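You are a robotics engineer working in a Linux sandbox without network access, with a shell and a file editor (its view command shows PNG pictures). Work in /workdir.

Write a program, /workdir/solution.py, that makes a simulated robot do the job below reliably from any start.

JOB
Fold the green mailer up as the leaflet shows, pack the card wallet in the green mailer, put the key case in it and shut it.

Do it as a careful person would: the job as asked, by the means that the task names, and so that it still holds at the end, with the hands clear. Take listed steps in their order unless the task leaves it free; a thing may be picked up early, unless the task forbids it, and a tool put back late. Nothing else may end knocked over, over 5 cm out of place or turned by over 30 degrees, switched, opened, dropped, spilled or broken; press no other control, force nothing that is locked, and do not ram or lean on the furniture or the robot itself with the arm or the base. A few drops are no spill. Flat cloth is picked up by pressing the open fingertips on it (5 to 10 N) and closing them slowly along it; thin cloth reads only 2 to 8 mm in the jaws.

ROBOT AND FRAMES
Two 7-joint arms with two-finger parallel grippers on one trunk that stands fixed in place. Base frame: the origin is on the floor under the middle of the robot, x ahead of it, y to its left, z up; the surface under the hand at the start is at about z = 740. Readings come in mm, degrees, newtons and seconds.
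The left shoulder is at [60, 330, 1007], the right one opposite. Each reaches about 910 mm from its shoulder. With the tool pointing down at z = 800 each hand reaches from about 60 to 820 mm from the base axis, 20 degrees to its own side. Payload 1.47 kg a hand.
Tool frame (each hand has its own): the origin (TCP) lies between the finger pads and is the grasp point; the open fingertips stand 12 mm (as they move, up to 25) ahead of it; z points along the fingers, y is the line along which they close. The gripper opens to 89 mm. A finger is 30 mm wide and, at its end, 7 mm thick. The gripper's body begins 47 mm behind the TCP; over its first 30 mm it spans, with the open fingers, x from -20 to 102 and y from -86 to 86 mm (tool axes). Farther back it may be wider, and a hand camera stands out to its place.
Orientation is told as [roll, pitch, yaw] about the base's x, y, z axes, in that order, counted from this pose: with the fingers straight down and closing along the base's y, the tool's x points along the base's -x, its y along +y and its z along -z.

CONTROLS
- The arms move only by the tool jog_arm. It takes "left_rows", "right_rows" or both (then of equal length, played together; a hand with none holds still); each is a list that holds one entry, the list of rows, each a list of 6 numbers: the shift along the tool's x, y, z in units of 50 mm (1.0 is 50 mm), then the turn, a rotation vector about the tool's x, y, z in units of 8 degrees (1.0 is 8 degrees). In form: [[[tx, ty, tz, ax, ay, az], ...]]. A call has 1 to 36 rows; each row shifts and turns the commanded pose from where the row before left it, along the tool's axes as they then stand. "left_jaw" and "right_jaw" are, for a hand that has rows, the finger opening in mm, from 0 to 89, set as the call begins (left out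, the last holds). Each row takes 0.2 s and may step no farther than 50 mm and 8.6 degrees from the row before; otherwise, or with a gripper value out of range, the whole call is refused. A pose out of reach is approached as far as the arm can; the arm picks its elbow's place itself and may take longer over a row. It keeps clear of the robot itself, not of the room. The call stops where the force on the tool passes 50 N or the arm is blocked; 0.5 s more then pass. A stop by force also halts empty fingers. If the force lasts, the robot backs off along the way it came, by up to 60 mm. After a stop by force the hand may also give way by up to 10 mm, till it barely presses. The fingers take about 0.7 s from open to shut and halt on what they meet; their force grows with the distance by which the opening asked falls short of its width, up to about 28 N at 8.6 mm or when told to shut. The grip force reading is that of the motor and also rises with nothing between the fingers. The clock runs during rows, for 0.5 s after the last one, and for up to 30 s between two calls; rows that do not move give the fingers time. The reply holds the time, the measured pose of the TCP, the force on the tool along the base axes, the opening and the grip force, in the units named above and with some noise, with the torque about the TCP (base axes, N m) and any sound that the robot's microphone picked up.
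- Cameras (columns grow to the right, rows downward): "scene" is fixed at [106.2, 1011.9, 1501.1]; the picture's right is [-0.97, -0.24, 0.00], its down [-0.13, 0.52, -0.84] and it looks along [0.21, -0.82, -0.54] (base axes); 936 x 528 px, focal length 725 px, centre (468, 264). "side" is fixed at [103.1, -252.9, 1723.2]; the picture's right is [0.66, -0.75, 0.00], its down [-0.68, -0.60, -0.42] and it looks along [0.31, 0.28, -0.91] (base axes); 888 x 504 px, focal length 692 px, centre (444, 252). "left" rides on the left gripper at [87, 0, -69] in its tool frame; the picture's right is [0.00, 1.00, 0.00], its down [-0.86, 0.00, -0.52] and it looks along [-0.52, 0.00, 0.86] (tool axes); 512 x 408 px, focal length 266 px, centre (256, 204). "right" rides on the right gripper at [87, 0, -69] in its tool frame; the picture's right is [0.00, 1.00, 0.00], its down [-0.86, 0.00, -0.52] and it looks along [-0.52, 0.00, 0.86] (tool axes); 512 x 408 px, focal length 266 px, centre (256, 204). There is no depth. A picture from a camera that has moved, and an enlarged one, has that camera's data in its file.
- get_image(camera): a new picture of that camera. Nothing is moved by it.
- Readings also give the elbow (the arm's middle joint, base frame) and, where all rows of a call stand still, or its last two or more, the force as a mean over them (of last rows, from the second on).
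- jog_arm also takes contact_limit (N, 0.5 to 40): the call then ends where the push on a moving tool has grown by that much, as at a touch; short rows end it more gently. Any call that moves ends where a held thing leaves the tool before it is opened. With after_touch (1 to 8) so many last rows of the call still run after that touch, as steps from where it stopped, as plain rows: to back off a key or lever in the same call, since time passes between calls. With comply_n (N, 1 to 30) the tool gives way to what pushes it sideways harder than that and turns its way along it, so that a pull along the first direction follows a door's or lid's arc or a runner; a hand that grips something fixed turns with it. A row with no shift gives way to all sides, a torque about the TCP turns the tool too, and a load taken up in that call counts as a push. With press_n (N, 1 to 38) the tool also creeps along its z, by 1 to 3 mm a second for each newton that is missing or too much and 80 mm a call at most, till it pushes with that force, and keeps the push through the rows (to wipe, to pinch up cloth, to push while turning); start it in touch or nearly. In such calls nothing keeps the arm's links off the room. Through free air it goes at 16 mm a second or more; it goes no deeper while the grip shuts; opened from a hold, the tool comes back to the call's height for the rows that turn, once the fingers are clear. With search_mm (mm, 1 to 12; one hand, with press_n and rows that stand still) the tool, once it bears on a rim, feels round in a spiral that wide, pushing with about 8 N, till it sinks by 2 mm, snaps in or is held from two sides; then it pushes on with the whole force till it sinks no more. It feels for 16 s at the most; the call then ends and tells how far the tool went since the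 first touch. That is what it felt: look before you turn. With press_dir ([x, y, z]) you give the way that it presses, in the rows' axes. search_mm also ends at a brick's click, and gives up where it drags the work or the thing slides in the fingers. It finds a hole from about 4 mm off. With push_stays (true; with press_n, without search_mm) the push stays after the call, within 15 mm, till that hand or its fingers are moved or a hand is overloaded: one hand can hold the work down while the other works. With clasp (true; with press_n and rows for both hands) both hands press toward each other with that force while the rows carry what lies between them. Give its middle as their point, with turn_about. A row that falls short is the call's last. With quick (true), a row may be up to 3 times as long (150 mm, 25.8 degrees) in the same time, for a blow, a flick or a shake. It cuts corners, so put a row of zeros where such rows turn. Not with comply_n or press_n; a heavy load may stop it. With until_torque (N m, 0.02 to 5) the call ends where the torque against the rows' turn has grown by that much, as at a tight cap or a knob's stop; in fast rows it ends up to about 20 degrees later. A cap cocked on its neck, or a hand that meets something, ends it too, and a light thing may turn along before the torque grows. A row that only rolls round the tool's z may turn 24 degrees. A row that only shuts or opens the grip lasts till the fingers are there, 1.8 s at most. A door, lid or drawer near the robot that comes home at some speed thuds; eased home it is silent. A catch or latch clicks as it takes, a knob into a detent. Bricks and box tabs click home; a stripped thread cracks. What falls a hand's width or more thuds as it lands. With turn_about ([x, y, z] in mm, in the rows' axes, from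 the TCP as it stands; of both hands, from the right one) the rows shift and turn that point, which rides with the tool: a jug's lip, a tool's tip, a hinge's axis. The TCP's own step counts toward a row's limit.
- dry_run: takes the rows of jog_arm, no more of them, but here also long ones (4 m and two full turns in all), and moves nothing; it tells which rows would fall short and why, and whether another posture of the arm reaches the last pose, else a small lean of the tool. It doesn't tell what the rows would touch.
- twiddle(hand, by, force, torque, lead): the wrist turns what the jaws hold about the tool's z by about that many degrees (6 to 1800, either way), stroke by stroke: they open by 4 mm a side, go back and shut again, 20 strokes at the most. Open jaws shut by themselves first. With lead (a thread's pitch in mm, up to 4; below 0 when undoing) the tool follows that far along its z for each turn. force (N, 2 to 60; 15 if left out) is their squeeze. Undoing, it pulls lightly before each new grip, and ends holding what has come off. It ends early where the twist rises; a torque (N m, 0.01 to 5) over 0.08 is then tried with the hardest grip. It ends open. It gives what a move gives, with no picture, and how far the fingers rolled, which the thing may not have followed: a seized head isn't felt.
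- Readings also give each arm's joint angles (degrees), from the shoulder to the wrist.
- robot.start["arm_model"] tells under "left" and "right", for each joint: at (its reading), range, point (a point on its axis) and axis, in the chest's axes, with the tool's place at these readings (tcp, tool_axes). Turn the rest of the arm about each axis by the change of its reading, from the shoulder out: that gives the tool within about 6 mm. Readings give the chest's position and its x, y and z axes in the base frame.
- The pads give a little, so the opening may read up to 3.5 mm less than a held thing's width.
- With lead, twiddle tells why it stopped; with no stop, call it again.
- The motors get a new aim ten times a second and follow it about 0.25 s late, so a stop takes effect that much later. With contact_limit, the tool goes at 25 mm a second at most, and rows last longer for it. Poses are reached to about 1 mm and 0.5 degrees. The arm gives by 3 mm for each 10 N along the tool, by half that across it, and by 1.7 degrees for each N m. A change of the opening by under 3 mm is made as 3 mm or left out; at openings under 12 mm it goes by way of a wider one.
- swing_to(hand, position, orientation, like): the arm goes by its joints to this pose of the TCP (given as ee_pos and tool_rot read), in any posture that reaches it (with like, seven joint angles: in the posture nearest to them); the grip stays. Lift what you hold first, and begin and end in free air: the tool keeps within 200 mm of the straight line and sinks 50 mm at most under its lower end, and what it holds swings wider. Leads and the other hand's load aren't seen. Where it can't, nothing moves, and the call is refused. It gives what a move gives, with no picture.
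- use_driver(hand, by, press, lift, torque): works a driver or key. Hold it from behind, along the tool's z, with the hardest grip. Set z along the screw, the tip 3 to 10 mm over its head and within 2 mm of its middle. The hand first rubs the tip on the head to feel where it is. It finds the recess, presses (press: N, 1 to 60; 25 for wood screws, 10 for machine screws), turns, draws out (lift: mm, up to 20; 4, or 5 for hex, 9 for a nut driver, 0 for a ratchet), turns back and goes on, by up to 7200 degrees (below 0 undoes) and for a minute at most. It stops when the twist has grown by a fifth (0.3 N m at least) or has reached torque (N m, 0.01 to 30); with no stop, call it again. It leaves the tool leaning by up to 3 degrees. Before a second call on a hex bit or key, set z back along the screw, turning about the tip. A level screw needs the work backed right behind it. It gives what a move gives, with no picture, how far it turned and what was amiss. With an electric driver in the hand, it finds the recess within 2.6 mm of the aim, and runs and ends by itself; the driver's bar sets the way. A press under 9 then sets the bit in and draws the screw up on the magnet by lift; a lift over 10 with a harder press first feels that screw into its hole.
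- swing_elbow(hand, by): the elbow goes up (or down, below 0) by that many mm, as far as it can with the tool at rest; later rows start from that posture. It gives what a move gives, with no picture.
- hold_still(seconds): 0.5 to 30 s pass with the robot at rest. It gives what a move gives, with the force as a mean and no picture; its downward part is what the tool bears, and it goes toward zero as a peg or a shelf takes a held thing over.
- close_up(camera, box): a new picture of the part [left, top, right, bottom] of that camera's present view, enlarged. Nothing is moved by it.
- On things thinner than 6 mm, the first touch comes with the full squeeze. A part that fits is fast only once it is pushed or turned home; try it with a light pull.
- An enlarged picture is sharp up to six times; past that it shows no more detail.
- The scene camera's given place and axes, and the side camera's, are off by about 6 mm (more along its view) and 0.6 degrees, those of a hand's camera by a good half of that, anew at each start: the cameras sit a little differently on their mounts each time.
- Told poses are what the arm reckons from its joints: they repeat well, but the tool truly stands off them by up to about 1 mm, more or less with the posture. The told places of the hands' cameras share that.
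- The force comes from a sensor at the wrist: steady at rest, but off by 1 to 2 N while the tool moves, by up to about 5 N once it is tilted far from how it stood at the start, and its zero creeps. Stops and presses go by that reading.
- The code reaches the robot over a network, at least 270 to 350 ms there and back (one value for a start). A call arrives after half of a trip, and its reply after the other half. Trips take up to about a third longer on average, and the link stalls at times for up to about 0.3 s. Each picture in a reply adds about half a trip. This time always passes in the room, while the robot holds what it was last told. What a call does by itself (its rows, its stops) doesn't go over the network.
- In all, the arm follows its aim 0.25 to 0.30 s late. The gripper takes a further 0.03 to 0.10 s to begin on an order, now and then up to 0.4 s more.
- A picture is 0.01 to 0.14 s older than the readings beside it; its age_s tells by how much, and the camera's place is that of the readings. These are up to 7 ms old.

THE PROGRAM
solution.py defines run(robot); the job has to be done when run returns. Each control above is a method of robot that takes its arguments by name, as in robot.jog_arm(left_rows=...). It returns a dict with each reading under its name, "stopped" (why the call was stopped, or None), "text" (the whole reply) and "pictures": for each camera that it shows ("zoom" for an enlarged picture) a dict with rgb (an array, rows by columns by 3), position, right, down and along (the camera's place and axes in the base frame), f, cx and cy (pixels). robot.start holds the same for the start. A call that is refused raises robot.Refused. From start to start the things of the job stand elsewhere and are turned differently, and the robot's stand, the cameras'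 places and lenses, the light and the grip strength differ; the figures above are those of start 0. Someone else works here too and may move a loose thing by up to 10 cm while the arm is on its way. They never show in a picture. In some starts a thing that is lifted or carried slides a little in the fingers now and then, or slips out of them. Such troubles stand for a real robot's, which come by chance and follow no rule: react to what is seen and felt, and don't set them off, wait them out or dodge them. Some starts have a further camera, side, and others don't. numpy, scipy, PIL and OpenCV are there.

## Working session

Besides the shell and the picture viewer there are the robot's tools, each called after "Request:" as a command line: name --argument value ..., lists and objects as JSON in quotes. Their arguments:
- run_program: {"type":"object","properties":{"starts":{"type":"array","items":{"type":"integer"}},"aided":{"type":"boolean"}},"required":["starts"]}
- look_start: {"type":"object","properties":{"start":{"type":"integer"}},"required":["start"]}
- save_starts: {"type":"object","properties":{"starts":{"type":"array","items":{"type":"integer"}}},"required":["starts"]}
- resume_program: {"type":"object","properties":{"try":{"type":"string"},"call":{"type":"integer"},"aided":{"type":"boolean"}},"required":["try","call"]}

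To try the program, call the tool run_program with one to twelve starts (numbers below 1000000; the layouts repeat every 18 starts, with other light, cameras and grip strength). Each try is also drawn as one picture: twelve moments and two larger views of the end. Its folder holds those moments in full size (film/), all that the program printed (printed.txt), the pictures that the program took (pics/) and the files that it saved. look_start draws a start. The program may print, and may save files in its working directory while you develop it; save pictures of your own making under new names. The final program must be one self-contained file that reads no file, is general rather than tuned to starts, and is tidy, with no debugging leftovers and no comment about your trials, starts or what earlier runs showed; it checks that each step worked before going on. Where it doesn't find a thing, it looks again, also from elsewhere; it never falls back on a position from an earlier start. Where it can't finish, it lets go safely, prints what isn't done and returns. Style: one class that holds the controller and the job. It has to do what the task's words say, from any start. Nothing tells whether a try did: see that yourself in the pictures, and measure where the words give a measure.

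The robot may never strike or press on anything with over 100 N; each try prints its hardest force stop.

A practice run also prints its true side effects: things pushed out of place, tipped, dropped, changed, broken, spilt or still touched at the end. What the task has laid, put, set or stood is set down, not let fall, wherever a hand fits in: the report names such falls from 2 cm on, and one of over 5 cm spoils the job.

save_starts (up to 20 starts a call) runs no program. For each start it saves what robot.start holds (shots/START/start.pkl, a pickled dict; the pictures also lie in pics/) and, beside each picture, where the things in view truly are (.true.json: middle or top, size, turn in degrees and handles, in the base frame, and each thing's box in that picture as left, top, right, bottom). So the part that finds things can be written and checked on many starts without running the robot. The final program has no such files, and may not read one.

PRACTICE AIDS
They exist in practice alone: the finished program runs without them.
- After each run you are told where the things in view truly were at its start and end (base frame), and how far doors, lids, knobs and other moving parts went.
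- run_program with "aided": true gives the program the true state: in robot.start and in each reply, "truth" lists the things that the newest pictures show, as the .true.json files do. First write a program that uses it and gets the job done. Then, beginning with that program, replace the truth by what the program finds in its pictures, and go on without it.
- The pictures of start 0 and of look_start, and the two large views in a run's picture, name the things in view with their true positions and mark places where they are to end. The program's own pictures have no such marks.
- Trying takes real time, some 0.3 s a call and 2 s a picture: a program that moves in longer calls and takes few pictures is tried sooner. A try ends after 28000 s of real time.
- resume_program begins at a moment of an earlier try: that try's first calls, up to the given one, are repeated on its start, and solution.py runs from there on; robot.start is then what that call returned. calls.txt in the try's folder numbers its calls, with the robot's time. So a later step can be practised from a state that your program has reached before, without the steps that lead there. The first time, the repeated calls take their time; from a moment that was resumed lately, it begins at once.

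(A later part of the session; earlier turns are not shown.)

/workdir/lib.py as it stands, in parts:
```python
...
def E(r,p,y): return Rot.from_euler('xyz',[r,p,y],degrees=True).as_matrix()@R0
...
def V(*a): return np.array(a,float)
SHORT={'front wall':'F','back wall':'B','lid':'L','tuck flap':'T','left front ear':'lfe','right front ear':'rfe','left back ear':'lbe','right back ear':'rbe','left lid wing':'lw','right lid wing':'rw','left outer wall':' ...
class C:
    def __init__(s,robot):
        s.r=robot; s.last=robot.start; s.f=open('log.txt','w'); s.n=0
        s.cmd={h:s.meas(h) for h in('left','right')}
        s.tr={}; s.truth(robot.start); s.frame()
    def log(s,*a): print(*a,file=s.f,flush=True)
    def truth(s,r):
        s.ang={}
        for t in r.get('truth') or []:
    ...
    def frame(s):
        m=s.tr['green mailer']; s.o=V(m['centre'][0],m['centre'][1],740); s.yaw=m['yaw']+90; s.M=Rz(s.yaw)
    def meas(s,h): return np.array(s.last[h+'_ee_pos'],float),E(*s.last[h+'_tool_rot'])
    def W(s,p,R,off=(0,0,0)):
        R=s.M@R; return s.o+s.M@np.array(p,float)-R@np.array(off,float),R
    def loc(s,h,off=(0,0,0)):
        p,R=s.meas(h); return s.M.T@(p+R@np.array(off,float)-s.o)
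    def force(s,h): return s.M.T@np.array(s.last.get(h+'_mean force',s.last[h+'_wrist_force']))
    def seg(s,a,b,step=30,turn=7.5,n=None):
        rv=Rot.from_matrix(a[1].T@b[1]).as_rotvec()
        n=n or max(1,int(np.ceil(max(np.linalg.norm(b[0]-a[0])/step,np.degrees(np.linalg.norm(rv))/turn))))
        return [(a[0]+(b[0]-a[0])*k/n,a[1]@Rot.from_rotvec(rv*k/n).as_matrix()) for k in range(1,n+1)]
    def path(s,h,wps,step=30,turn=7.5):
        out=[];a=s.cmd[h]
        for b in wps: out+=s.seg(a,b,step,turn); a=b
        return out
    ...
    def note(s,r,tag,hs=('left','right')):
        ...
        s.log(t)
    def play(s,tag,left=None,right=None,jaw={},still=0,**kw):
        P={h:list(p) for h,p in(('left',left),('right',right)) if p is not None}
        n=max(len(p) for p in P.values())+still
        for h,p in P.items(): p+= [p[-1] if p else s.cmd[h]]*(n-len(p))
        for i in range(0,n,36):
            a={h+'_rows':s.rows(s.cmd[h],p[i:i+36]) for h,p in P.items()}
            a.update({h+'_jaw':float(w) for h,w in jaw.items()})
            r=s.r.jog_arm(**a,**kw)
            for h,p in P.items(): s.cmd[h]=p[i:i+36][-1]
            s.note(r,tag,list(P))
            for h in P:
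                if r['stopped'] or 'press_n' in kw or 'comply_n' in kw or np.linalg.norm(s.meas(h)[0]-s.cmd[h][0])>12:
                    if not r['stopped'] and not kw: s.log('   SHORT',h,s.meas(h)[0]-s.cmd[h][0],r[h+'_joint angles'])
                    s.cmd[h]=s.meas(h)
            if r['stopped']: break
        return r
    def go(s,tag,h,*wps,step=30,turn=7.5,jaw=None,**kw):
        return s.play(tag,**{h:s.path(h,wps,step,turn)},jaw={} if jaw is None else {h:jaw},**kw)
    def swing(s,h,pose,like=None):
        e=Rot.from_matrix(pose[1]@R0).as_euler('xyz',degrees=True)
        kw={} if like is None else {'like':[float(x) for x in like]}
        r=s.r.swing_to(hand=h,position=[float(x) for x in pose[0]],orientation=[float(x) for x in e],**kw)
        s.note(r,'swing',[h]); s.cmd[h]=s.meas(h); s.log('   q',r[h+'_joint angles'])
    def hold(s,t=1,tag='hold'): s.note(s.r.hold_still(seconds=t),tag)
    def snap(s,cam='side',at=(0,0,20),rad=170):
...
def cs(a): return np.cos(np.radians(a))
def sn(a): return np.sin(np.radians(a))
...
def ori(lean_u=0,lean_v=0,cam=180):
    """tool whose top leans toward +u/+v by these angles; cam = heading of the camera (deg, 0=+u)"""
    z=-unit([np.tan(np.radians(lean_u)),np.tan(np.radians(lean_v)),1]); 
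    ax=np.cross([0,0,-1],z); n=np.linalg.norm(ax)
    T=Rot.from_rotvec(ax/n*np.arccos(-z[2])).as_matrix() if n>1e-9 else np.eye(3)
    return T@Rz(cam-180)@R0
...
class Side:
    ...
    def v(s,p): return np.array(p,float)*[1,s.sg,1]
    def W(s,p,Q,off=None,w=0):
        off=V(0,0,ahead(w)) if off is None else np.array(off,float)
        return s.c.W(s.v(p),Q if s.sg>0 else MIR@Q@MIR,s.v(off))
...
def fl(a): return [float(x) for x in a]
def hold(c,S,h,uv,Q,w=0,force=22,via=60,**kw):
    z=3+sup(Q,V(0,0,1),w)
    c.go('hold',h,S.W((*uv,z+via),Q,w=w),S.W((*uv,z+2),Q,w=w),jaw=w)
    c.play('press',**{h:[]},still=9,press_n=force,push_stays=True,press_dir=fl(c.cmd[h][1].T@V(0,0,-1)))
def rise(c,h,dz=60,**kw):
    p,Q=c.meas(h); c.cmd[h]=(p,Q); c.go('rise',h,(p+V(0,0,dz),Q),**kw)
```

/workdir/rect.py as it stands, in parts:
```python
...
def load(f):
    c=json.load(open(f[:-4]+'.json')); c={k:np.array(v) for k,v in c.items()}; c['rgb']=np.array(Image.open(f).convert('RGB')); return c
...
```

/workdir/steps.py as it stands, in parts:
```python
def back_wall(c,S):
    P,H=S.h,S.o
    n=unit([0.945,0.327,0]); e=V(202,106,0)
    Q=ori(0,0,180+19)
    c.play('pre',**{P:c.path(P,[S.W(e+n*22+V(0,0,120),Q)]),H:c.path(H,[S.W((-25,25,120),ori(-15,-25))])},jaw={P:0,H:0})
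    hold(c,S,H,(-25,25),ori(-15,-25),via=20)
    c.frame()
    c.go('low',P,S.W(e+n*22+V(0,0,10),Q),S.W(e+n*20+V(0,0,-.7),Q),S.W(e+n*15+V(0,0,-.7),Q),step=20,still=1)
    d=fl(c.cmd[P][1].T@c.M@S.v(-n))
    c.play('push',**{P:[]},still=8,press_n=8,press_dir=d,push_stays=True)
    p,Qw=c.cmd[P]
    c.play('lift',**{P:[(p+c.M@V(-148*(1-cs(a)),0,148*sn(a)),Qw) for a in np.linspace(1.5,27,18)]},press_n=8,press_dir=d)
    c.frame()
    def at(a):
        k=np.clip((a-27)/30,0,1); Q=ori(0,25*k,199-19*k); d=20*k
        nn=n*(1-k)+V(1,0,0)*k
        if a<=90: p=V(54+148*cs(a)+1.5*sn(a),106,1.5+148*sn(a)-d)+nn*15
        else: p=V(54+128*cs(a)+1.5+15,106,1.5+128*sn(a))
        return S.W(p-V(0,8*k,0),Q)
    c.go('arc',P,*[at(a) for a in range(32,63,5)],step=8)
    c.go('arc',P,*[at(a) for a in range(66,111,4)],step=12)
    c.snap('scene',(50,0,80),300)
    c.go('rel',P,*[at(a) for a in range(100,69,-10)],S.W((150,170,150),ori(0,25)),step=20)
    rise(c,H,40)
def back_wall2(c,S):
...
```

```bash
cd /workdir; python3 - <<'E'
s=open('lib.py').read()
s=s.replace("class C:",'''def rod(a,t): return Rot.from_rotvec(a*t).as_matrix()
class Arm:
    def __init__(s,st,h):
        m=st['arm_model'][h]; s.at=np.array(m['at']); s.rng=np.array(m['range']); c=np.array(st['chest position']); A=np.array(st['chest axes']).T
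        s.pt=np.array(m['point'])@A.T+c; s.ax=np.array(m['axis'])@A.T; s.ax/=np.linalg.norm(s.ax,axis=1)[:,None]; s.tcp=A@np.array(m['tcp'])+c; s.R=A@np.array(m['tool_axes']).T
    def fk(s,q):
        R=np.eye(3);t=np.zeros(3);P=[];A=[]
        rs=Rot.from_rotvec(s.ax*np.radians(q-s.at)[:,None]).as_matrix()
        for i in range(7):
            P.append(R@s.pt[i]+t);A.append(R@s.ax[i])
            t=R@(s.pt[i]-rs[i]@s.pt[i])+t; R=R@rs[i]
        return R@s.tcp+t,R@s.R,np.array(P),np.array(A)
    def ik(s,p,R,q,it=60):
        q=np.array(q,float); free=[0,1,3,4,5,6]
        for k in range(it):
            x,X,P,A=s.fk(q)
            e=np.r_[(p-x)/200,Rot.from_matrix(R@X.T).as_rotvec()]
            if np.abs(e).max()<1e-3: break
            J=np.vstack([np.cross(A,x-P).T/200,A.T])[:,free]
            dq=np.degrees(J.T@np.linalg.solve(J@J.T+1e-4*np.eye(6),e)); dq*=min(1,20/np.abs(dq).max())
            q[free]+=dq; q[6]=(q[6]+180)%360-180; q[:6]=np.clip(q[:6],s.rng[:6,0],s.rng[:6,1])
        return q,np.abs(e).max()
    def natural(s,p,R,q3=0):
        return min((s.ik(p,R,[30,20,q3,110,0,50,g]) for g in(-150,-30,90)),key=lambda r:r[1])
class C:''')
s=s.replace("s.tr={}; s.truth","s.arm={h:Arm(robot.start,h) for h in s.cmd}; s.q=True\n        s.tr={}; s.truth")
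s=s.replace("""w{r[h+'_width']:.0f}\"""","""w{r[h+'_width']:.0f}\"+(' q'+','.join(f'{x:.0f}' for x in r[h+'_joint angles']) if s.q else '')""")
s=s.replace("""                    s.cmd[h]=s.meas(h)
            if r['stopped']: break""","""                    s.cmd[h]=s.meas(h)
            if r['stopped'] or 'out of reach' in r['text']: break""")
s=s.replace("""        kw={} if like is None else {'like':[float(x) for x in like]}""","""        if like is None: like=s.arm[h].natural(*pose)[0]
        kw={'like':[float(x) for x in like]}""")
s=s.replace("; s.log('   q',r[h+'_joint angles'])","")
s=s.replace("""    def hold(s,t=1""","""    def sync(s,*hs):
        for h in hs or s.cmd: s.cmd[h]=s.meas(h)
    def hold(s,t=1""")
open('lib.py','w').write(s)
s=open('steps.py').read()
a=s.index("    c.play('lift'"); b=s.index("    c.go('arc',P,*[at(a) for a in range(66")
s=s[:a]+'''    def arc(a): return V(-148*(1-cs(a)),0,148*sn(a)-np.clip(a-38,0,15)*1.6)
    c.play('lift',**{P:[(p+c.M@arc(a),Qw) for a in np.r_[np.linspace(1.5,15,10),np.linspace(17,61,23)]]},press_n=8,press_dir=d,push_stays=True)
    c.frame()
    def at(a):
        k=np.clip((a-60)/30,0,1); Q=ori(0,25*k,199-19*k); d=20
        nn=n*(1-k)+V(1,0,0)*k
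        if a<=90: p=V(54+148*cs(a)+1.5*sn(a),106,1.5+148*sn(a)-d)+nn*15
        else: p=V(54+128*cs(a)+1.5+15,106,1.5+128*sn(a))
        return S.W(p-V(0,8*k,0),Q)
'''+s[b:]
s=s.replace("range(66,111,4)","range(70,111,4)")
s=s.replace("    c.go('rel',P,*[at(a) for a in range(100,69,-10)],S.W((150,170,150),ori(0,25)),step=20)\n    rise(c,H,40)","    c.go('rel',P,*[at(a) for a in range(100,69,-10)],S.W((150,170,150),ori(0,25)),step=20,still=2); c.sync(P)\n    rise(c,H,40,still=2); c.sync(H)")
open('steps.py','w').write(s)
E
cat > e1.py <<'E'
def run(robot):
    c=C(robot); S=Side(c,1)
    c.swing(L,(V(480,200,1000),E(0,0,0))); c.swing(R,(V(480,-200,1000),E(0,0,0)))
    back_wall(c,S); back_wall2(c,S)
E
cat lib.py steps.py e1.py > solution.py; python3 -c "
import solution,pickle,numpy as np
from solution import *
st=pickle.load(open('shots/13/start.pkl','rb'))
print(Arm(st,'left').natural(V(480,200,1000),E(0,0,0)),Arm(st,'right').natural(V(480,-200,1000),E(0,0,0)))"
```

```text
(array([  17.2,   -6.8,    0. ,  119. ,   -0. ,   67.8, -162.8]), np.float64(6.392226669049705e-07)) (array([  17.2,   -6.9,    0. ,  119. ,    0. ,   67.8, -162.8]), np.float64(6.497210506495321e-07))
```

Request:
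run_program --starts '[13]' --aided true

```text
start 13: the program ran to its end; ended at 87 s after 28 calls; force stops 0; side effects: none; picture: runs/012_start13/film.png
truly, at the start (base frame, mm): green mailer middle [447.0, 29.0, 741.0], turned -90.0 degrees; card wallet middle [654.0, 285.0, 748.0], turned 105.0 degrees; green mailer inside top [451.0, 29.0, 743.0], turned -90.0 degrees; key case middle [582.0, -198.0, 748.0], turned -7.0 degrees; thread reel middle [610.0, 415.0, 764.0], turned -90.0 degrees; green mailer right inner wall middle [449.0, -155.0, 741.0], turned to 0.0 degrees (shut 90.0, open 0.0); leather jaw cover middle [515.0, 425.0, 751.0], turned -102.0 degrees; green mailer right back ear middle [530.0, -81.0, 741.0], turned to 0.0 degrees (shut 90.0, open 0.0); green mailer right wall top middle [449.0, -123.0, 741.0], turned to 0.0 degrees (shut 90.0, open 0.0); green mailer right lid wing middle [613.0, -70.0, 741.0], turned to 0.0 degrees (shut 90.0, open 0.0); thread reel middle [610.0, 490.0, 764.0], turned -90.0 degrees; green mailer right outer wall middle [448.0, -91.0, 741.0], turned to -0.0 degrees (shut 90.0, open 0.0); leather jaw cover middle [515.0, 490.0, 751.0], turned -82.0 degrees; pin knob middle [430.0, 428.0, 749.0], turned 90.0 degrees; green mailer left inner wall middle [446.0, 213.0, 741.0], turned to 0.0 degrees (shut 90.0, open 0.0); pin knob middle [430.0, 490.0, 749.0], turned 90.0 degrees
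truly, at the end (base frame, mm): green mailer middle [449.0, 31.0, 742.0], turned -90.0 degrees; card wallet middle [654.0, 285.0, 748.0], turned 105.0 degrees; green mailer inside top [453.0, 31.0, 743.0], turned -90.0 degrees; key case middle [582.0, -198.0, 748.0], turned -7.0 degrees; green mailer right inner wall middle [451.0, -153.0, 742.0], turned to 0.2 degrees (shut 90.0, open 0.0); green mailer right wall top middle [450.0, -121.0, 742.0], turned to -0.2 degrees (shut 90.0, open 0.0); green mailer right outer wall middle [450.0, -89.0, 742.0], turned to -0.0 degrees (shut 90.0, open 0.0); green mailer right back ear middle [532.0, -80.0, 742.0], turned to 0.0 degrees (shut 90.0, open 0.0); green mailer right front ear middle [368.0, -81.0, 742.0], turned to 0.0 degrees (shut 90.0, open 0.0); green mailer right lid wing middle [615.0, -68.0, 742.0], turned to -0.1 degrees (shut 90.0, open 0.0); green mailer back wall middle [532.0, 32.0, 742.0], turned to -0.0 degrees (shut 90.0, open 0.0); green mailer front wall middle [366.0, 30.0, 742.0], turned to 0.0 degrees (shut 90.0, open 0.0); green mailer lid middle [614.0, 32.0, 742.0], turned to 0.5 degrees (shut 90.0, open 0.0); green mailer tuck flap middle [691.0, 33.0, 743.0], turned to -0.3 degrees (shut 90.0, open 0.0); green mailer left lid wing middle [613.0, 133.0, 742.0], turned to 0.2 degrees (shut 90.0, open 0.0); mailer leaflet middle [845.0, 48.0, 873.0], turned -87.0 degrees
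truly, parts that move: green mailer right inner wall turns from 90 (shut) to 0 (open) degrees: 0 at the start, 0 to 0.2 on the way, 0.2 at the end; green mailer right back ear turns from 90 (shut) to 0 (open) degrees: 0 at the start, 0 to 0 on the way, 0 at the end; green mailer right wall top turns from 90 (shut) to 0 (open) degrees: 0 at the start, -0.2 to 0 on the way, -0.2 at the end; green mailer right lid wing turns from 90 (shut) to 0 (open) degrees: 0 at the start, -0.1 to 0 on the way, -0.1 at the end; green mailer right outer wall turns from 90 (shut) to 0 (open) degrees: -0 at the start, -0 to -0 on the way, -0 at the end; green mailer left inner wall turns from 90 (shut) to 0 (open) degrees: 0 at the start, 0 to 0 on the way, -0 at the end; green mailer left wall top turns from 90 (shut) to 0 (open) degrees: 0 at the start, 0 to 0 on the way, -0 at the end; green mailer left outer wall turns from 90 (shut) to 0 (open) degrees: -0 at the start, -0 to -0 on the way, 0 at the end
```

```bash
cd /workdir; cat $(ls -d runs/* | tail -1)/log.txt | cut -c1-260
```

```text
1 swing t=3 | l [ 33.5 170.9 259.1] F[ 0.5  0.1 -0.1] w89 q17,-7,0,119,0,68,-163 || 
2 swing t=5 | r [  33.3 -229.   259.9] F[0. 0. 0.] w89 q17,-7,0,119,0,68,-163 || 
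3 pre t=8 | l [222.  113.  144.9] F[-0.1 -0.3 -0.3] w0 q17,37,-0,79,0,64,-144 | r [-30.4  14.5 140.9] F[-0.2  0.2  0.7] w0 q33,4,15,139,28,11,-159 || 
4 hold t=10 | r [-30.8  15.1  32.1] F[-0.5  0.3  1.1] w0 q20,25,30,139,28,-10,-165 || 
5 press t=13 | r [-28.9  15.6  27.9] F[-4.6 -5.4 18.6] w0 q18,26,31,139,27,-11,-165 || 
6 low t=15 | l [215.5 111.   24.4] F[ 1.5 -0.4  0.8] w0 q18,45,-1,85,1,49,-144 || 
7 push t=18 | l [214.9 111.8  26.8] F[7.4 0.7 0. ] w0 q18,44,-1,86,1,48,-144 || 
8 lift t=25 | l [ 85.2  92.5 130.7] F[ 0.2 -0.2 -0.2] w0 q22,15,2,114,-1,51,-137 || 
9 arc t=29 | l [ 23.3 106.9 143.8] F[-0.1  1.  -0.6] w0 q-75,14,93,137,16,37,-174 || 
10 snap scene F0 lfe0 lo0 B-0 rfe0 ro0 lt-0 lbe0 li-0 rbe0 rt-0 L0
11 rel t=33 | l [146.6 179.4 172.9] F[-0.2  1.1 -0.4] w0 q-54,32,66,110,-6,51,-168 || 
12 rise t=35 | r [-31.8  13.9  57.8] F[-0.4  0.3  0.9] w0 q20,19,29,140,27,-5,-162 || 
13 pre t=43 | l [215.4  -0.4 264.1] F[ 0.5 -0.3 -0.2] w0 q13,55,43,34,-34,98,-143 | r [  -2.2 -173.5   90.3] F[-0.3  0.2  0.7] w0 q2,4,17,140,33,34,67 || 
14 pre t=44 | l [215.5  -0.4 264. ] F[-0.1 -0.6 -0.1] w0 q13,55,43,34,-34,98,-143 | r [  -0.6 -173.2   83.5] F[-0.1  0.3  0.6] w0 q3,5,17,140,34,33,81 || 
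15 hold t=46 | r [  -0.2 -171.3   27.5] F[-0.2  0.2  0.5] w70 q4,14,18,140,38,24,75 || 
16 press t=48 | r [   0.6 -171.4   24.2] F[-4.9 -1.4 18.6] w73 q4,15,17,139,37,24,76 || 
17 arc t=53 | l [ 71.6  -0.3 222.2] F[-0.2 -0.2 -0.1] w0 q-15,26,58,98,-23,70,-131 || 
18 arc t=56 | l [30.5  0.2 61.2] F[ 0.4 -0.3 -0.2] w0 q-10,32,49,116,-34,47,-121 || 
19 snap scene ri0 rt-0 ro-0 B-0 rbe0 rfe0 F0 lbe0 lo0 L0 lt-0 lfe0
20 arc146 t=59 | l [27.4 -0.2 56.7] F[ 0.1 -0.3 -0.1] w0 q-10,33,49,116,-34,46,-120 || 
21 rel t=61 | l [ 18.   -0.4 136.4] F[-0.  -0.1  0. ] w0 q-17,23,58,116,-24,54,-126 || 
22 arc152 t=68 | l [23.5 -0.  53.1] F[ 0.  -0.4  0. ] w0 q-11,33,49,117,-35,46,-119 || 
23 rel t=70 | l [ 17.2  -0.1 137.1] F[-0.1 -0.2  0.1] w0 q-18,23,59,116,-24,54,-126 || 
24 arc158 t=78 | l [20.   0.2 48.9] F[ 0.2 -0.4 -0.2] w0 q-10,33,49,118,-35,45,-119 || 
25 rel t=80 | l [ 15.9  -0.1 138.3] F[-0.1 -0.3 -0.2] w0 q-18,22,59,116,-24,54,-126 || 
26 rel t=84 | l [160.6  -0.2 203.8] F[ 0.4 -0.2 -0.2] w0 q-4,42,49,75,-31,77,-134 || 
27 rise t=86 | l [160.5  -0.5 253.8] F[-0.  -0.2  0.1] w0 q-2,40,49,68,-29,84,-136 || 
28 rise t=87 | r [  -1.  -172.5   74.1] F[-0.4 -0.4  0.4] w70 q4,6,16,140,34,31,81 STOP stopped in row 2 (right hand): the held thing left the tool; the commanded  || 
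```

```bash
cd /workdir
python3 - <<'E'
s=open('lib.py').read()
s=s.replace("""    def sync(s,*hs):""","""    def give(s,h,F,off=24):
        x,X,P,A=s.arm[h].fk(np.array(s.last[h+'_joint angles'])); J=np.cross(A,x+X[:,2]*off-P).T
        return J@(J.T@F*1.3e-3/V(1500,1500,1000,1000,1000,800,800))
    def pressing(s,h,F,down_only=False):
        F=s.M@np.array(F,float); d=s.give(h,F)
        if down_only and d[2]>0: d=F
        d=d/np.linalg.norm(d)
        return dict(press_n=float(np.clip(F@d,1,38)),press_dir=[float(x) for x in s.cmd[h][1].T@d],push_stays=True)
    def sync(s,*hs):""")
s=s.replace("""    c.play('press',**{h:[]},still=9,press_n=force,push_stays=True,press_dir=fl(c.cmd[h][1].T@V(0,0,-1)))""","""    c.play('press',**{h:[]},still=9,**c.pressing(h,(0,0,-force)))""")
s=s.replace("S.W((*uv,z+2),Q,w=w),jaw=w)","S.W((*uv,z),Q,w=w),jaw=w)")
s=s.replace("""    p,Q=c.meas(h); c.cmd[h]=(p,Q); c.go('rise',h,(p+V(0,0,dz),Q),**kw)""","""    p,Q=c.meas(h); c.cmd[h]=(p,Q)
    if c.go('rise',h,(p+V(0,0,dz),Q),**kw)['stopped']: c.go('rise',h,(p+V(0,0,dz),Q),**kw)
    c.sync(h)""")
open('lib.py','w').write(s)
s=open('steps.py').read()
s=s.replace("S.W(e+n*20+V(0,0,-.7),Q),S.W(e+n*15+V(0,0,-.7),Q)","S.W(e+n*20+V(0,0,-1.5),Q),S.W(e+n*15+V(0,0,-1.5),Q)")
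s=s.replace("still=8,press_n=8,press_dir=d,push_stays=True)","still=6,press_n=3.5,press_dir=d,push_stays=True)\n    kw=c.pressing(P,S.v(-n*8),True); c.log(kw)\n    c.play('push',**{P:[]},still=5,**kw)")
s=s.replace("np.linspace(17,61,23)]]},press_n=8,press_dir=d,push_stays=True)","np.linspace(17,61,23)]]},**kw)")
s=s.replace("    c.frame()\n    def at(a):\n        k=np.clip((a-60)","    assert c.ang.get('B',99)>20\n    c.frame()\n    def at(a):\n        k=np.clip((a-60)")
open('steps.py','w').write(s)
E
cat lib.py steps.py e1.py > solution.py; cat > lg.sh <<'E'
#!/bin/bash
cat $(ls -d /workdir/runs/* | tail -1)/log.txt | cut -c1-${1:-260}
E
chmod +x lg.sh
```

```text
(no output)
```

Request:
run_program --starts '[13]' --aided true

```text
start 13: the program crashed; ended at 27 s after 9 calls; force stops 0; side effects: mailer is still touched; picture: runs/013_start13/film.png
truly, at the start (base frame, mm): green mailer middle [447.0, 29.0, 741.0], turned -90.0 degrees; card wallet middle [654.0, 285.0, 748.0], turned 105.0 degrees; green mailer inside top [451.0, 29.0, 743.0], turned -90.0 degrees; key case middle [582.0, -198.0, 748.0], turned -7.0 degrees; thread reel middle [610.0, 415.0, 764.0], turned -90.0 degrees; green mailer right inner wall middle [449.0, -155.0, 741.0], turned to 0.0 degrees (shut 90.0, open 0.0); leather jaw cover middle [515.0, 425.0, 751.0], turned -102.0 degrees; green mailer right back ear middle [530.0, -81.0, 741.0], turned to 0.0 degrees (shut 90.0, open 0.0); green mailer right wall top middle [449.0, -123.0, 741.0], turned to 0.0 degrees (shut 90.0, open 0.0); green mailer right lid wing middle [613.0, -70.0, 741.0], turned to 0.0 degrees (shut 90.0, open 0.0); thread reel middle [610.0, 490.0, 764.0], turned -90.0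 degrees; green mailer right outer wall middle [448.0, -91.0, 741.0], turned to -0.0 degrees (shut 90.0, open 0.0); leather jaw cover middle [515.0, 490.0, 751.0], turned -82.0 degrees; pin knob middle [430.0, 428.0, 749.0], turned 90.0 degrees; green mailer left inner wall middle [446.0, 213.0, 741.0], turned to 0.0 degrees (shut 90.0, open 0.0); pin knob middle [430.0, 490.0, 749.0], turned 90.0 degrees
truly, at the end (base frame, mm): green mailer middle [443.0, 26.0, 741.0], turned -90.0 degrees; card wallet middle [654.0, 285.0, 748.0], turned 105.0 degrees; green mailer inside top [447.0, 26.0, 743.0], turned -90.0 degrees; key case middle [582.0, -198.0, 748.0], turned -7.0 degrees; green mailer front wall middle [360.0, 25.0, 742.0], turned to 0.3 degrees (shut 90.0, open 0.0); green mailer left front ear middle [360.0, 136.0, 742.0], turned to 0.0 degrees (shut 90.0, open 0.0); green mailer left outer wall middle [442.0, 146.0, 742.0], turned to 0.0 degrees (shut 90.0, open 0.0); green mailer left back ear middle [524.0, 138.0, 742.0], turned to 0.0 degrees (shut 90.0, open 0.0); green mailer back wall middle [526.0, 27.0, 742.0], turned to 0.4 degrees (shut 90.0, open 0.0); green mailer left lid wing middle [607.0, 128.0, 746.0], turned to -0.6 degrees (shut 90.0, open 0.0); green mailer right front ear middle [362.0, -86.0, 742.0], turned to 0.0 degrees (shut 90.0, open 0.0); green mailer right outer wall middle [444.0, -94.0, 742.0], turned to 0.0 degrees (shut 90.0, open 0.0); green mailer left wall top middle [442.0, 178.0, 742.0], turned to -0.0 degrees (shut 90.0, open 0.0); green mailer lid middle [607.0, 27.0, 746.0], turned to 4.3 degrees (shut 90.0, open 0.0); green mailer right back ear middle [526.0, -84.0, 742.0], turned to 0.0 degrees (shut 90.0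, open 0.0); green mailer right wall top middle [444.0, -126.0, 742.0], turned to -0.0 degrees (shut 90.0, open 0.0)
truly, parts that move: green mailer right inner wall turns from 90 (shut) to 0 (open) degrees: 0 at the start, 0 to 0 on the way, 0 at the end; green mailer right back ear turns from 90 (shut) to 0 (open) degrees: 0 at the start, 0 to 0 on the way, 0 at the end; green mailer right wall top turns from 90 (shut) to 0 (open) degrees: 0 at the start, 0 to 0 on the way, -0 at the end; green mailer right lid wing turns from 90 (shut) to 0 (open) degrees: 0 at the start, 0 to 0 on the way, 0 at the end; green mailer right outer wall turns from 90 (shut) to 0 (open) degrees: -0 at the start, -0 to -0 on the way, 0 at the end; green mailer left inner wall turns from 90 (shut) to 0 (open) degrees: 0 at the start, 0 to 0 on the way, -0 at the end; green mailer left wall top turns from 90 (shut) to 0 (open) degrees: 0 at the start, 0 to 0 on the way, -0 at the end; green mailer left outer wall turns from 90 (shut) to 0 (open) degrees: -0 at the start, -0 to -0 on the way, 0 at the end
Traceback (most recent call last):
  File "solution.py", line 206, in run
    back_wall(c,S); back_wall2(c,S)
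    ~~~~~~~~~^^^^^
  File "solution.py", line 172, in back_wall
    assert c.ang.get('B',99)>20
           ^^^^^^^^^^^^^^^^^^^^
AssertionError
```

```bash
cd /workdir; ./lg.sh
```

```text
1 swing t=3 | l [ 33.4 171.1 259.6] F[0.2 0.  0.1] w89 q18,-7,-1,119,-0,68,-162 || 
2 swing t=5 | r [  33.2 -229.3  260.3] F[0. 0. 0.] w89 q17,-7,0,119,0,68,-163 || 
3 pre t=8 | l [222.3 112.5 145.2] F[ 0.2  0.1 -0.1] w0 q18,37,-1,78,1,64,-145 | r [-29.9  14.8 140.9] F[-0.2  0.2  0.9] w0 q33,4,15,139,27,11,-158 || 
4 hold t=10 | r [-30.6  15.5  29.9] F[-0.6  0.5  1.8] w0 q20,25,29,139,27,-10,-164 || 
5 press t=13 | r [-33.6  12.1  28.3] F[ 2.5  3.4 12.4] w0 q16,26,33,141,26,-14,-164 || 
6 low t=15 | l [215.8 110.2  24.5] F[1.3 0.4 2.1] w0 q18,45,0,86,0,49,-144 || 
7 push t=18 | l [214.  110.   24.4] F[2.3 0.9 2.3] w0 q18,45,0,86,0,49,-144 || 
{'press_n': 6.69358975314683, 'press_dir': [0.835885286230434, -0.3175496889371398, 0.4477253436197142], 'push_stays': True}
8 push t=19 | l [213.4 108.9  24.5] F[3.8 2.2 2.4] w0 q18,45,0,86,0,48,-143 ||  box[-2.  -1.  -0.5]0
9 lift t=27 | l [108.6  84.9 111.8] F[ 0.2  0.  -0.5] w0 q21,21,3,110,-1,49,-137 || L4 box[-3.  -2.  -0.5]0
```

```bash
cd /workdir; python3 - <<'E'
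s=open('lib.py').read()
s=s.replace("""    def sync(s,*hs):""","""    def load(s,h,F,tag='load',tol=1.2,n=4,cap=16):
        F=s.M@np.array(F,float)
        for k in range(n):
            e=F+np.array(s.last.get(h+'_mean force',s.last[h+'_wrist_force'])) if k or h+'_mean force' in s.last else F
            if k and np.linalg.norm(e)<tol: return True
            d=s.give(h,e); d*=min(1,cap/np.linalg.norm(d)); p,Q=s.cmd[h]
            s.play(tag,**{h:s.seg((p,Q),(p+d,Q),n=2)},still=3,keep=True)
    def sync(s,*hs):""")
s=s.replace("still=0,**kw):\n        P=","still=0,keep=False,**kw):\n        P=")
s=s.replace("or np.linalg.norm(s.meas(h)[0]-s.cmd[h][0])>12:","or (not keep and np.linalg.norm(s.meas(h)[0]-s.cmd[h][0])>14):")
s=s.replace("""    c.play('press',**{h:[]},still=9,**c.pressing(h,(0,0,-force)))""","""    c.load(h,(0,0,-force),tol=3,n=3)""")
s=s.replace("S.W((*uv,z),Q,w=w),jaw=w)","S.W((*uv,z-1),Q,w=w),jaw=w,still=3)")
open('lib.py','w').write(s)
s=open('steps.py').read()
a=s.index("    c.play('pre'"); b=s.index("    assert c.ang")
s=s[:a]+'''    QH=ori(-20,-25); uv=(5,38)
    c.play('pre',**{P:c.path(P,[S.W(e+n*22+V(0,0,120),Q)]),H:c.path(H,[S.W((*uv,120),QH)])},jaw={P:0,H:0})
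    hold(c,S,H,uv,QH,via=20,force=25)
    c.frame()
    c.go('low',P,S.W(e+n*22+V(0,0,10),Q),S.W(e+n*20+V(0,0,-1.5),Q),S.W(e+n*12+V(0,0,-2),Q),step=20,still=3)
    c.load(P,S.v(-n*8-V(0,0,2)))
    def arc(a): return V(-148*(1-cs(a)),0,148*sn(a)-np.clip(a-38,0,15)*1.6)
    p,Qw=c.cmd[P]
    for aa in np.split(np.r_[np.linspace(1.5,15,10),np.linspace(17,63,25)],7):
        c.play('lift',**{P:[(p+c.M@arc(a),Qw) for a in aa]},still=2,keep=True)
'''+s[b:]
s=s.replace("range(70,111,4)","range(70,95,4)").replace("range(100,69,-10)","range(90,59,-10)")
open('steps.py','w').write(s)
E
sed -i 's/s.q=True/s.q=False/' lib.py; cat lib.py steps.py e1.py > solution.py
```

```text
(no output)
```

Request:
run_program --starts '[13]' --aided true

```text
start 13: the program crashed; ended at 43 s after 19 calls; force stops 0; side effects: mailer is still touched; picture: runs/014_start13/film.png
truly, at the start (base frame, mm): green mailer middle [447.0, 29.0, 741.0], turned -90.0 degrees; card wallet middle [654.0, 285.0, 748.0], turned 105.0 degrees; green mailer inside top [451.0, 29.0, 743.0], turned -90.0 degrees; key case middle [582.0, -198.0, 748.0], turned -7.0 degrees; thread reel middle [610.0, 415.0, 764.0], turned -90.0 degrees; green mailer right inner wall middle [449.0, -155.0, 741.0], turned to 0.0 degrees (shut 90.0, open 0.0); leather jaw cover middle [515.0, 425.0, 751.0], turned -102.0 degrees; green mailer right back ear middle [530.0, -81.0, 741.0], turned to 0.0 degrees (shut 90.0, open 0.0); green mailer right wall top middle [449.0, -123.0, 741.0], turned to 0.0 degrees (shut 90.0, open 0.0); green mailer right lid wing middle [613.0, -70.0, 741.0], turned to 0.0 degrees (shut 90.0, open 0.0); thread reel middle [610.0, 490.0, 764.0], turned -90.0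 degrees; green mailer right outer wall middle [448.0, -91.0, 741.0], turned to -0.0 degrees (shut 90.0, open 0.0); leather jaw cover middle [515.0, 490.0, 751.0], turned -82.0 degrees; pin knob middle [430.0, 428.0, 749.0], turned 90.0 degrees; green mailer left inner wall middle [446.0, 213.0, 741.0], turned to 0.0 degrees (shut 90.0, open 0.0); pin knob middle [430.0, 490.0, 749.0], turned 90.0 degrees
truly, at the end (base frame, mm): green mailer middle [444.0, 27.0, 741.0], turned -89.0 degrees; card wallet middle [654.0, 285.0, 748.0], turned 105.0 degrees; green mailer inside top [448.0, 27.0, 743.0], turned -89.0 degrees; key case middle [582.0, -198.0, 748.0], turned -7.0 degrees; green mailer front wall middle [361.0, 26.0, 742.0], turned to 0.0 degrees (shut 90.0, open 0.0); green mailer back wall middle [527.0, 27.0, 745.0], turned to 6.4 degrees (shut 90.0, open 0.0); green mailer left outer wall middle [443.0, 147.0, 742.0], turned to 0.1 degrees (shut 90.0, open 0.0); green mailer left lid wing middle [601.0, 129.0, 774.0], turned to -0.4 degrees (shut 90.0, open 0.0); green mailer left front ear middle [361.0, 137.0, 742.0], turned to 0.0 degrees (shut 90.0, open 0.0); green mailer left back ear middle [524.0, 139.0, 745.0], turned to 0.0 degrees (shut 90.0, open 0.0); green mailer left wall top middle [442.0, 179.0, 742.0], turned to -0.0 degrees (shut 90.0, open 0.0); green mailer lid middle [601.0, 28.0, 774.0], turned to 23.5 degrees (shut 90.0, open 0.0); green mailer right outer wall middle [445.0, -93.0, 742.0], turned to 0.0 degrees (shut 90.0, open 0.0); green mailer tuck flap middle [669.0, 29.0, 813.0], turned to 0.0 degrees (shut 90.0, open 0.0); green mailer left inner wall middle [442.0, 211.0, 742.0], turned to -0.0 degrees (shut 90.0, open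 0.0); green mailer right front ear middle [364.0, -85.0, 742.0], turned to 0.0 degrees (shut 90.0, open 0.0)
truly, parts that move: green mailer right inner wall turns from 90 (shut) to 0 (open) degrees: 0 at the start, 0 to 0 on the way, 0 at the end; green mailer right back ear turns from 90 (shut) to 0 (open) degrees: 0 at the start, 0 to 0 on the way, 0 at the end; green mailer right wall top turns from 90 (shut) to 0 (open) degrees: 0 at the start, 0 to 0 on the way, 0 at the end; green mailer right lid wing turns from 90 (shut) to 0 (open) degrees: 0 at the start, 0 to 0 on the way, 0 at the end; green mailer right outer wall turns from 90 (shut) to 0 (open) degrees: -0 at the start, -0 to -0 on the way, 0 at the end; green mailer left inner wall turns from 90 (shut) to 0 (open) degrees: 0 at the start, 0 to 0 on the way, -0 at the end; green mailer left wall top turns from 90 (shut) to 0 (open) degrees: 0 at the start, 0 to 0 on the way, -0 at the end; green mailer left outer wall turns from 90 (shut) to 0 (open) degrees: -0 at the start, -0 to 0.1 on the way, 0.1 at the end
Traceback (most recent call last):
  File "solution.py", line 212, in run
    back_wall(c,S); back_wall2(c,S)
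    ~~~~~~~~~^^^^^
  File "solution.py", line 178, in back_wall
    assert c.ang.get('B',99)>20
           ^^^^^^^^^^^^^^^^^^^^
AssertionError
```

```bash
cd /workdir; ./lg.sh
```

```text
1 swing t=3 | l [ 33.5 170.8 259.5] F[ 0.1 -0.1 -0.1] w89 || 
2 swing t=6 | r [  33.1 -229.1  260.2] F[ 0.1 -0.1  0.1] w89 || 
3 pre t=9 | l [222.  113.9 143.9] F[-0.2 -0.1 -0.2] w0 | r [ -2.7  28.4 140.1] F[-0.2  0.4  0.7] w0 || 
4 hold t=11 | r [-2.9 28.5 30.4] F[0.  0.6 2.2] w0 || 
5 load t=13 | r [-5.  26.2 29. ] F[ 3.3  3.6 14.5] w0 || 
6 load t=15 | r [-5.2 26.  28.8] F[ 3.4  3.8 18.8] w0 || 
7 load t=17 | r [-5.2 26.  28.8] F[ 2.9  3.1 20.7] w0 || 
8 low t=20 | l [213.7 111.9  24.3] F[3.5 1.  2.2] w0 || 
9 load t=22 | l [213.5 111.8  24.4] F[5.7 3.1 2.8] w0 || 
10 load t=23 | l [213.5 111.8  24.4] F[5.2 3.5 4.1] w0 || 
11 load t=25 | l [213.5 111.7  24.4] F[5.2 3.5 4.1] w0 || 
12 load t=27 | l [212.3 111.1  24.8] F[5.8 2.3 2. ] w0 ||  box[-2.  -1.  -0.5]1
13 lift t=29 | l [211.  111.1  41.8] F[ 6.1  1.7 -0.3] w0 || lw3 B4 L3 box[-2.  -1.  -0.5]1
14 lift t=32 | l [207.3 111.2  60.9] F[6.6 1.5 0.3] w0 || lw6 B9 L8 box[-2.  -1.  -0.5]1
15 lift t=34 | l [198.5 110.9  84.4] F[5.8 1.3 0.5] w0 || lw10 B15 L13 box[-2.  -1.  -0.5]1
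16 lift t=36 | l [186.8 110.7 105.8] F[5.5 1.6 1.2] w0 || lw10 B24 L14 box[-2.  -1.  -0.5]1
17 lift t=38 | l [172.5 110.4 119.2] F[7.4 1.6 4.5] w0 || lw13 B23 L26 box[-2.  -1.  -0.5]1
18 lift t=41 | l [152.6 110.3 119.4] F[4.1 1.5 4. ] w0 || lw13 B10 L57 box[-2.  -1.  -0.5]1
19 lift t=43 | l [129.  108.1 129.2] F[ 0.2 -0.1 -0.1] w0 || B6 L24 box[-2.  -1.  -0.5]1
```

```bash
cd /workdir; python3 - <<'E'
s=open('lib.py').read()
s=s.replace("""            s.note(r,tag,list(P))
""","""            s.note(r,tag,list(P))
            for h in P:
                if h+'_mean force' in r: print(json.dumps(dict(n=s.n,h=h,tag=tag,q=r[h+'_joint angles'],e=list(s.cmd[h][0]-s.meas(h)[0]),er=list(Rot.from_matrix(s.cmd[h][1]@s.meas(h)[1].T).as_rotvec(degrees=True)),F=r[h+'_mean force'],T=r[h+'_ft_torque'])),file=s.g,flush=True)
""")
s=s.replace("s.n=0\n","s.n=0; s.g=open('data.txt','w')\n")
open('lib.py','w').write(s)
s=open('steps.py').read()
a=s.index("    def arc(a)"); b=s.index("    assert c.ang")
s=s[:a]+'''    p,Qw=c.cmd[P]; F0=-c.M@c.force(P)
    def arc(a):
        A=np.interp(a,[8,35],[7,3]); T=1.8*min(1,a/20); F=-n*(A*cs(a)+T*sn(a))+V(0,0,T*cs(a)-A*sn(a))
        return c.M@V(-148*(1-cs(a)),0,148*sn(a)-np.clip(a-52,0,25)*.8)+c.give(P,c.M@S.v(F)-F0)*min(1,a/4)
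    pts=[(p+arc(a),Qw) for a in np.r_[np.linspace(1.5,15,10),np.linspace(17.5,77,25)]]
    for k in range(0,35,5): c.play('lift',**{P:pts[k:k+5]},still=2,keep=True)
'''+s[b:]
a=s.index("    def at(a):\n        k=np.clip((a-60)"); b=s.index("    rise(c,H,40")
s=s[:a]+'''    t=S.v(c.loc(P,(0,0,24)))
    c.go('arc',P,S.W(t+V(-32,0,0),ori(0,8,199)),step=8,still=2)
    c.snap('scene',(50,0,80),300)
    c.go('rel',P,S.W(t+V(40,0,0),Q),S.W(t+V(80,30,0),Q),step=20,still=2); c.sync(P)
'''+s[b:]
open('steps.py','w').write(s)
E
cat lib.py steps.py e1.py > solution.py
```

```text
(no output)
```

Request:
run_program --starts '[13]' --aided true

```text
start 13: the program crashed; ended at 41 s after 18 calls; force stops 0; side effects: mailer is still touched; picture: runs/015_start13/film.png
truly, at the start (base frame, mm): green mailer middle [447.0, 29.0, 741.0], turned -90.0 degrees; card wallet middle [654.0, 285.0, 748.0], turned 105.0 degrees; green mailer inside top [451.0, 29.0, 743.0], turned -90.0 degrees; key case middle [582.0, -198.0, 748.0], turned -7.0 degrees; thread reel middle [610.0, 415.0, 764.0], turned -90.0 degrees; green mailer right inner wall middle [449.0, -155.0, 741.0], turned to 0.0 degrees (shut 90.0, open 0.0); leather jaw cover middle [515.0, 425.0, 751.0], turned -102.0 degrees; green mailer right back ear middle [530.0, -81.0, 741.0], turned to 0.0 degrees (shut 90.0, open 0.0); green mailer right wall top middle [449.0, -123.0, 741.0], turned to 0.0 degrees (shut 90.0, open 0.0); green mailer right lid wing middle [613.0, -70.0, 741.0], turned to 0.0 degrees (shut 90.0, open 0.0); thread reel middle [610.0, 490.0, 764.0], turned -90.0 degrees; green mailer right outer wall middle [448.0, -91.0, 741.0], turned to -0.0 degrees (shut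 90.0, open 0.0); leather jaw cover middle [515.0, 490.0, 751.0], turned -82.0 degrees; pin knob middle [430.0, 428.0, 749.0], turned 90.0 degrees; green mailer left inner wall middle [446.0, 213.0, 741.0], turned to 0.0 degrees (shut 90.0, open 0.0); pin knob middle [430.0, 490.0, 749.0], turned 90.0 degrees
truly, at the end (base frame, mm): green mailer middle [444.0, 27.0, 741.0], turned -89.0 degrees; card wallet middle [654.0, 285.0, 748.0], turned 105.0 degrees; green mailer inside top [448.0, 27.0, 743.0], turned -89.0 degrees; key case middle [582.0, -198.0, 748.0], turned -7.0 degrees; green mailer front wall middle [361.0, 26.0, 742.0], turned to 0.0 degrees (shut 90.0, open 0.0); green mailer back wall middle [527.0, 28.0, 742.0], turned to 0.6 degrees (shut 90.0, open 0.0); green mailer left outer wall middle [443.0, 147.0, 742.0], turned to 0.1 degrees (shut 90.0, open 0.0); green mailer left front ear middle [361.0, 137.0, 742.0], turned to 0.0 degrees (shut 90.0, open 0.0); green mailer left back ear middle [524.0, 139.0, 742.0], turned to 0.0 degrees (shut 90.0, open 0.0); green mailer left wall top middle [442.0, 179.0, 742.0], turned to -0.0 degrees (shut 90.0, open 0.0); green mailer right outer wall middle [445.0, -93.0, 742.0], turned to 0.0 degrees (shut 90.0, open 0.0); green mailer left lid wing middle [608.0, 129.0, 742.0], turned to 0.6 degrees (shut 90.0, open 0.0); green mailer left inner wall middle [442.0, 211.0, 742.0], turned to -0.0 degrees (shut 90.0, open 0.0); green mailer right front ear middle [363.0, -85.0, 742.0], turned to 0.0 degrees (shut 90.0, open 0.0); green mailer right back ear middle [527.0, -83.0, 742.0], turned to 0.0 degrees (shut 90.0, open 0.0); green mailer lid middle [608.0, 29.0, 742.0], turned to -0.8 degrees (shut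 90.0, open 0.0)
truly, parts that move: green mailer right inner wall turns from 90 (shut) to 0 (open) degrees: 0 at the start, 0 to 0 on the way, 0 at the end; green mailer right back ear turns from 90 (shut) to 0 (open) degrees: 0 at the start, 0 to 0 on the way, 0 at the end; green mailer right wall top turns from 90 (shut) to 0 (open) degrees: 0 at the start, 0 to 0 on the way, 0 at the end; green mailer right lid wing turns from 90 (shut) to 0 (open) degrees: 0 at the start, 0 to 0 on the way, 0 at the end; green mailer right outer wall turns from 90 (shut) to 0 (open) degrees: -0 at the start, -0 to -0 on the way, 0 at the end; green mailer left inner wall turns from 90 (shut) to 0 (open) degrees: 0 at the start, 0 to 0 on the way, -0 at the end; green mailer left wall top turns from 90 (shut) to 0 (open) degrees: 0 at the start, 0 to 0 on the way, -0 at the end; green mailer left outer wall turns from 90 (shut) to 0 (open) degrees: -0 at the start, -0 to 0.1 on the way, 0.1 at the end
Traceback (most recent call last):
  File "solution.py", line 211, in run
    back_wall(c,S); back_wall2(c,S)
    ~~~~~~~~~^^^^^
  File "solution.py", line 182, in back_wall
    assert c.ang.get('B',99)>20
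           ^^^^^^^^^^^^^^^^^^^^
AssertionError
```

```bash
cd /workdir; ./lg.sh
```

```text
1 swing t=3 | l [ 33.5 170.8 259.5] F[ 0.1 -0.1 -0.1] w89 || 
2 swing t=6 | r [  33.1 -229.1  260.2] F[ 0.1 -0.1  0.1] w89 || 
3 pre t=9 | l [222.  113.9 143.9] F[-0.2 -0.1 -0.2] w0 | r [ -2.7  28.4 140.1] F[-0.2  0.4  0.7] w0 || 
4 hold t=11 | r [-2.9 28.8 30.5] F[0.3 0.4 1.7] w0 || 
5 load t=13 | r [-4.6 26.8 28.8] F[ 3.1  4.1 14.1] w0 || 
6 load t=15 | r [-4.8 26.6 28.7] F[ 4.4  4.8 17.4] w0 || 
7 load t=17 | r [-4.8 26.5 28.6] F[ 3.4  3.6 20.8] w0 || 
8 low t=20 | l [214.  111.7  24.7] F[3.7 1.2 2.2] w0 || 
9 load t=22 | l [213.9 111.7  24.7] F[5.  2.3 2.8] w0 || 
10 load t=23 | l [213.9 111.6  24.7] F[5.  3.4 4.1] w0 || 
11 load t=25 | l [213.7 111.6  24.8] F[7.7 3.2 2.7] w0 || 
12 lift t=28 | l [211.2 110.9  42.1] F[ 4.2  1.8 -0.5] w0 || lw3 B4 L3 box[-2.  -1.  -0.5]1
13 lift t=30 | l [207.6 111.   60.8] F[ 3.8  1.4 -0.4] w0 || lw6 B9 L7 box[-2.  -1.  -0.5]1
14 lift t=32 | l [195.  109.   91.9] F[ 0.2 -0.1 -0.2] w0 || L-1 box[-2.  -1.  -0.5]1
15 lift t=34 | l [177.6 109.7 117.8] F[ 0.2 -0.2 -0.2] w0 || L-1 box[-2.  -1.  -0.5]1
16 lift t=36 | l [154.4 110.4 139.9] F[ 0.3 -0.2 -0. ] w0 || L-1 box[-2.  -1.  -0.5]1
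17 lift t=39 | l [127.  110.1 146.7] F[ 0.2 -0.1 -0.2] w0 || L-1 box[-2.  -1.  -0.5]1
18 lift t=41 | l [ 97.4 110.2 147.1] F[ 0.1 -0.1 -0. ] w0 || L-1 box[-2.  -1.  -0.5]1
```

```bash
cd /workdir; cat > fitc.py <<'E'
import json,glob,pickle,sys
from lib import *
from scipy.optimize import nnls
st=pickle.load(open('shots/13/start.pkl','rb')); arm={h:Arm(st,h) for h in(L,R)}
for f in sys.argv[1:]:
  for l in open(f):
    d=json.loads(l); F=np.array(d['F']); T=np.array(d['T'])
    if np.linalg.norm(F)<3: continue
    x,X,P,A=arm[d['h']].fk(np.array(d['q'])); J=np.vstack([np.cross(A,x-P).T/1000,A.T])
    tau=J.T@np.r_[F,T]; m=-J@(tau*1.3/V(1500,1500,1000,1000,1000,800,800))
    print(d['n'],d['h'][0],d['tag'],F,T.round(2).tolist(),'e',np.array(d['e']),np.array(d['er']),'model',m[:3]*1000,np.degrees(m[3:]))
E
python3 fitc.py runs/015*/data.txt
```

```text
5 r load [ 3.1  4.1 14.1] [0.08, -0.01, -0.08] e [ -5.2  -5.1 -10.7] [-1.1  1.1  0.1] model [-5.2 -5.2 -8.7] [-0.8  1.  -0. ]
6 r load [ 4.4  4.8 17.4] [0.13, -0.01, -0.09] e [ -7.1  -6.3 -14. ] [-1.3  1.3  0.2] model [ -6.8  -6.2 -10.8] [-1.   1.3  0. ]
7 r load [ 3.4  3.6 20.8] [0.12, 0.04, -0.09] e [ -7.4  -6.4 -15. ] [-1.4  1.5  0.2] model [ -7.3  -6.7 -11.8] [-1.1  1.4  0. ]
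8 l low [3.7 1.2 2.2] [0.02, -0.01, 0.01] e [-0.7 -1.8 -2.4] [-0.2  0.3 -0.1] model [-2.5 -1.3 -2.4] [ 0.   0.4 -0.1]
9 l load [5.  2.3 2.8] [0.03, -0.05, 0.01] e [-2.5 -3.5 -3.6] [-0.3  0.4 -0.1] model [-3.5 -2.3 -3.1] [-0.   0.5 -0.2]
10 l load [5.  3.4 4.1] [0.08, -0.03, -0.01] e [-3.4 -4.2 -4.1] [-0.3  0.4 -0.2] model [-4.  -3.  -3.6] [-0.   0.6 -0.3]
11 l load [7.7 3.2 2.7] [0.09, -0.08, 0.01] e [-3.6 -4.1 -4.1] [-0.3  0.6 -0.2] model [-4.7 -3.5 -3.9] [-0.   0.6 -0.3]
12 l lift [ 4.2  1.8 -0.5] [0.06, -0.08, 0.0] e [-0.8 -2.8 -0.5] [-0.3  0.3 -0.1] model [-1.9 -2.1 -1.1] [-0.1  0.2 -0.2]
13 l lift [ 3.8  1.4 -0.4] [0.08, -0.07, 0.0] e [-0.5 -2.5  0.1] [-0.4  0.2 -0.1] model [-1.6 -1.8 -1. ] [-0.   0.2 -0.1]
```

```bash
cd /workdir; python3 - <<'E'
s=open('lib.py').read()
s=s.replace("return J@(J.T@F*1.3e-3/V(1500,1500,1000,1000,1000,800,800))","return J@(J.T@F*1.3e-3/V(1500,1500,1000,1000,1000,800,800))+V(0,0,.12)*F")
s=s.replace("force=22,via=60,**kw):","force=22,via=60,side=(0,0),**kw):")
s=s.replace("""    c.load(h,(0,0,-force),tol=3,n=3)""","""    c.load(h,S.v((*side,-force)),n=1,cap=25)""")
open('lib.py','w').write(s)
s=open('steps.py').read()
s=s.replace("via=20,force=25)","via=20,force=27,side=n[:2]*6)")
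a=s.index("    c.load(P,S.v(-n*8"); b=s.index("    assert c.ang")
s=s[:a]+'''    c.load(P,S.v(-n*7-V(0,0,2)),n=2,tol=2)
    p,Qw=c.cmd[P]
    def arc(a): return c.M@V(-148*(1-cs(a)),0,148*sn(a)-np.clip(a-57,0,25)*1.)
    c.play('lift',**{P:[(p+arc(a),Qw) for a in (1,2,3,4)]},still=3,keep=True)
    f=S.v(c.force(P)); c.load(P,S.v(-f+n*(f@n-6.5)),n=1); p=c.cmd[P][0]-arc(4)
    pts=[(p+arc(a),Qw) for a in np.r_[np.linspace(5.5,19,10),np.linspace(22,79,20)]]
    for k in range(0,30,5): c.play('lift',**{P:pts[k:k+5]},still=2,keep=True)
'''+s[b:]
open('steps.py','w').write(s)
E
cat lib.py steps.py e1.py > solution.py
```

```text
(no output)
```

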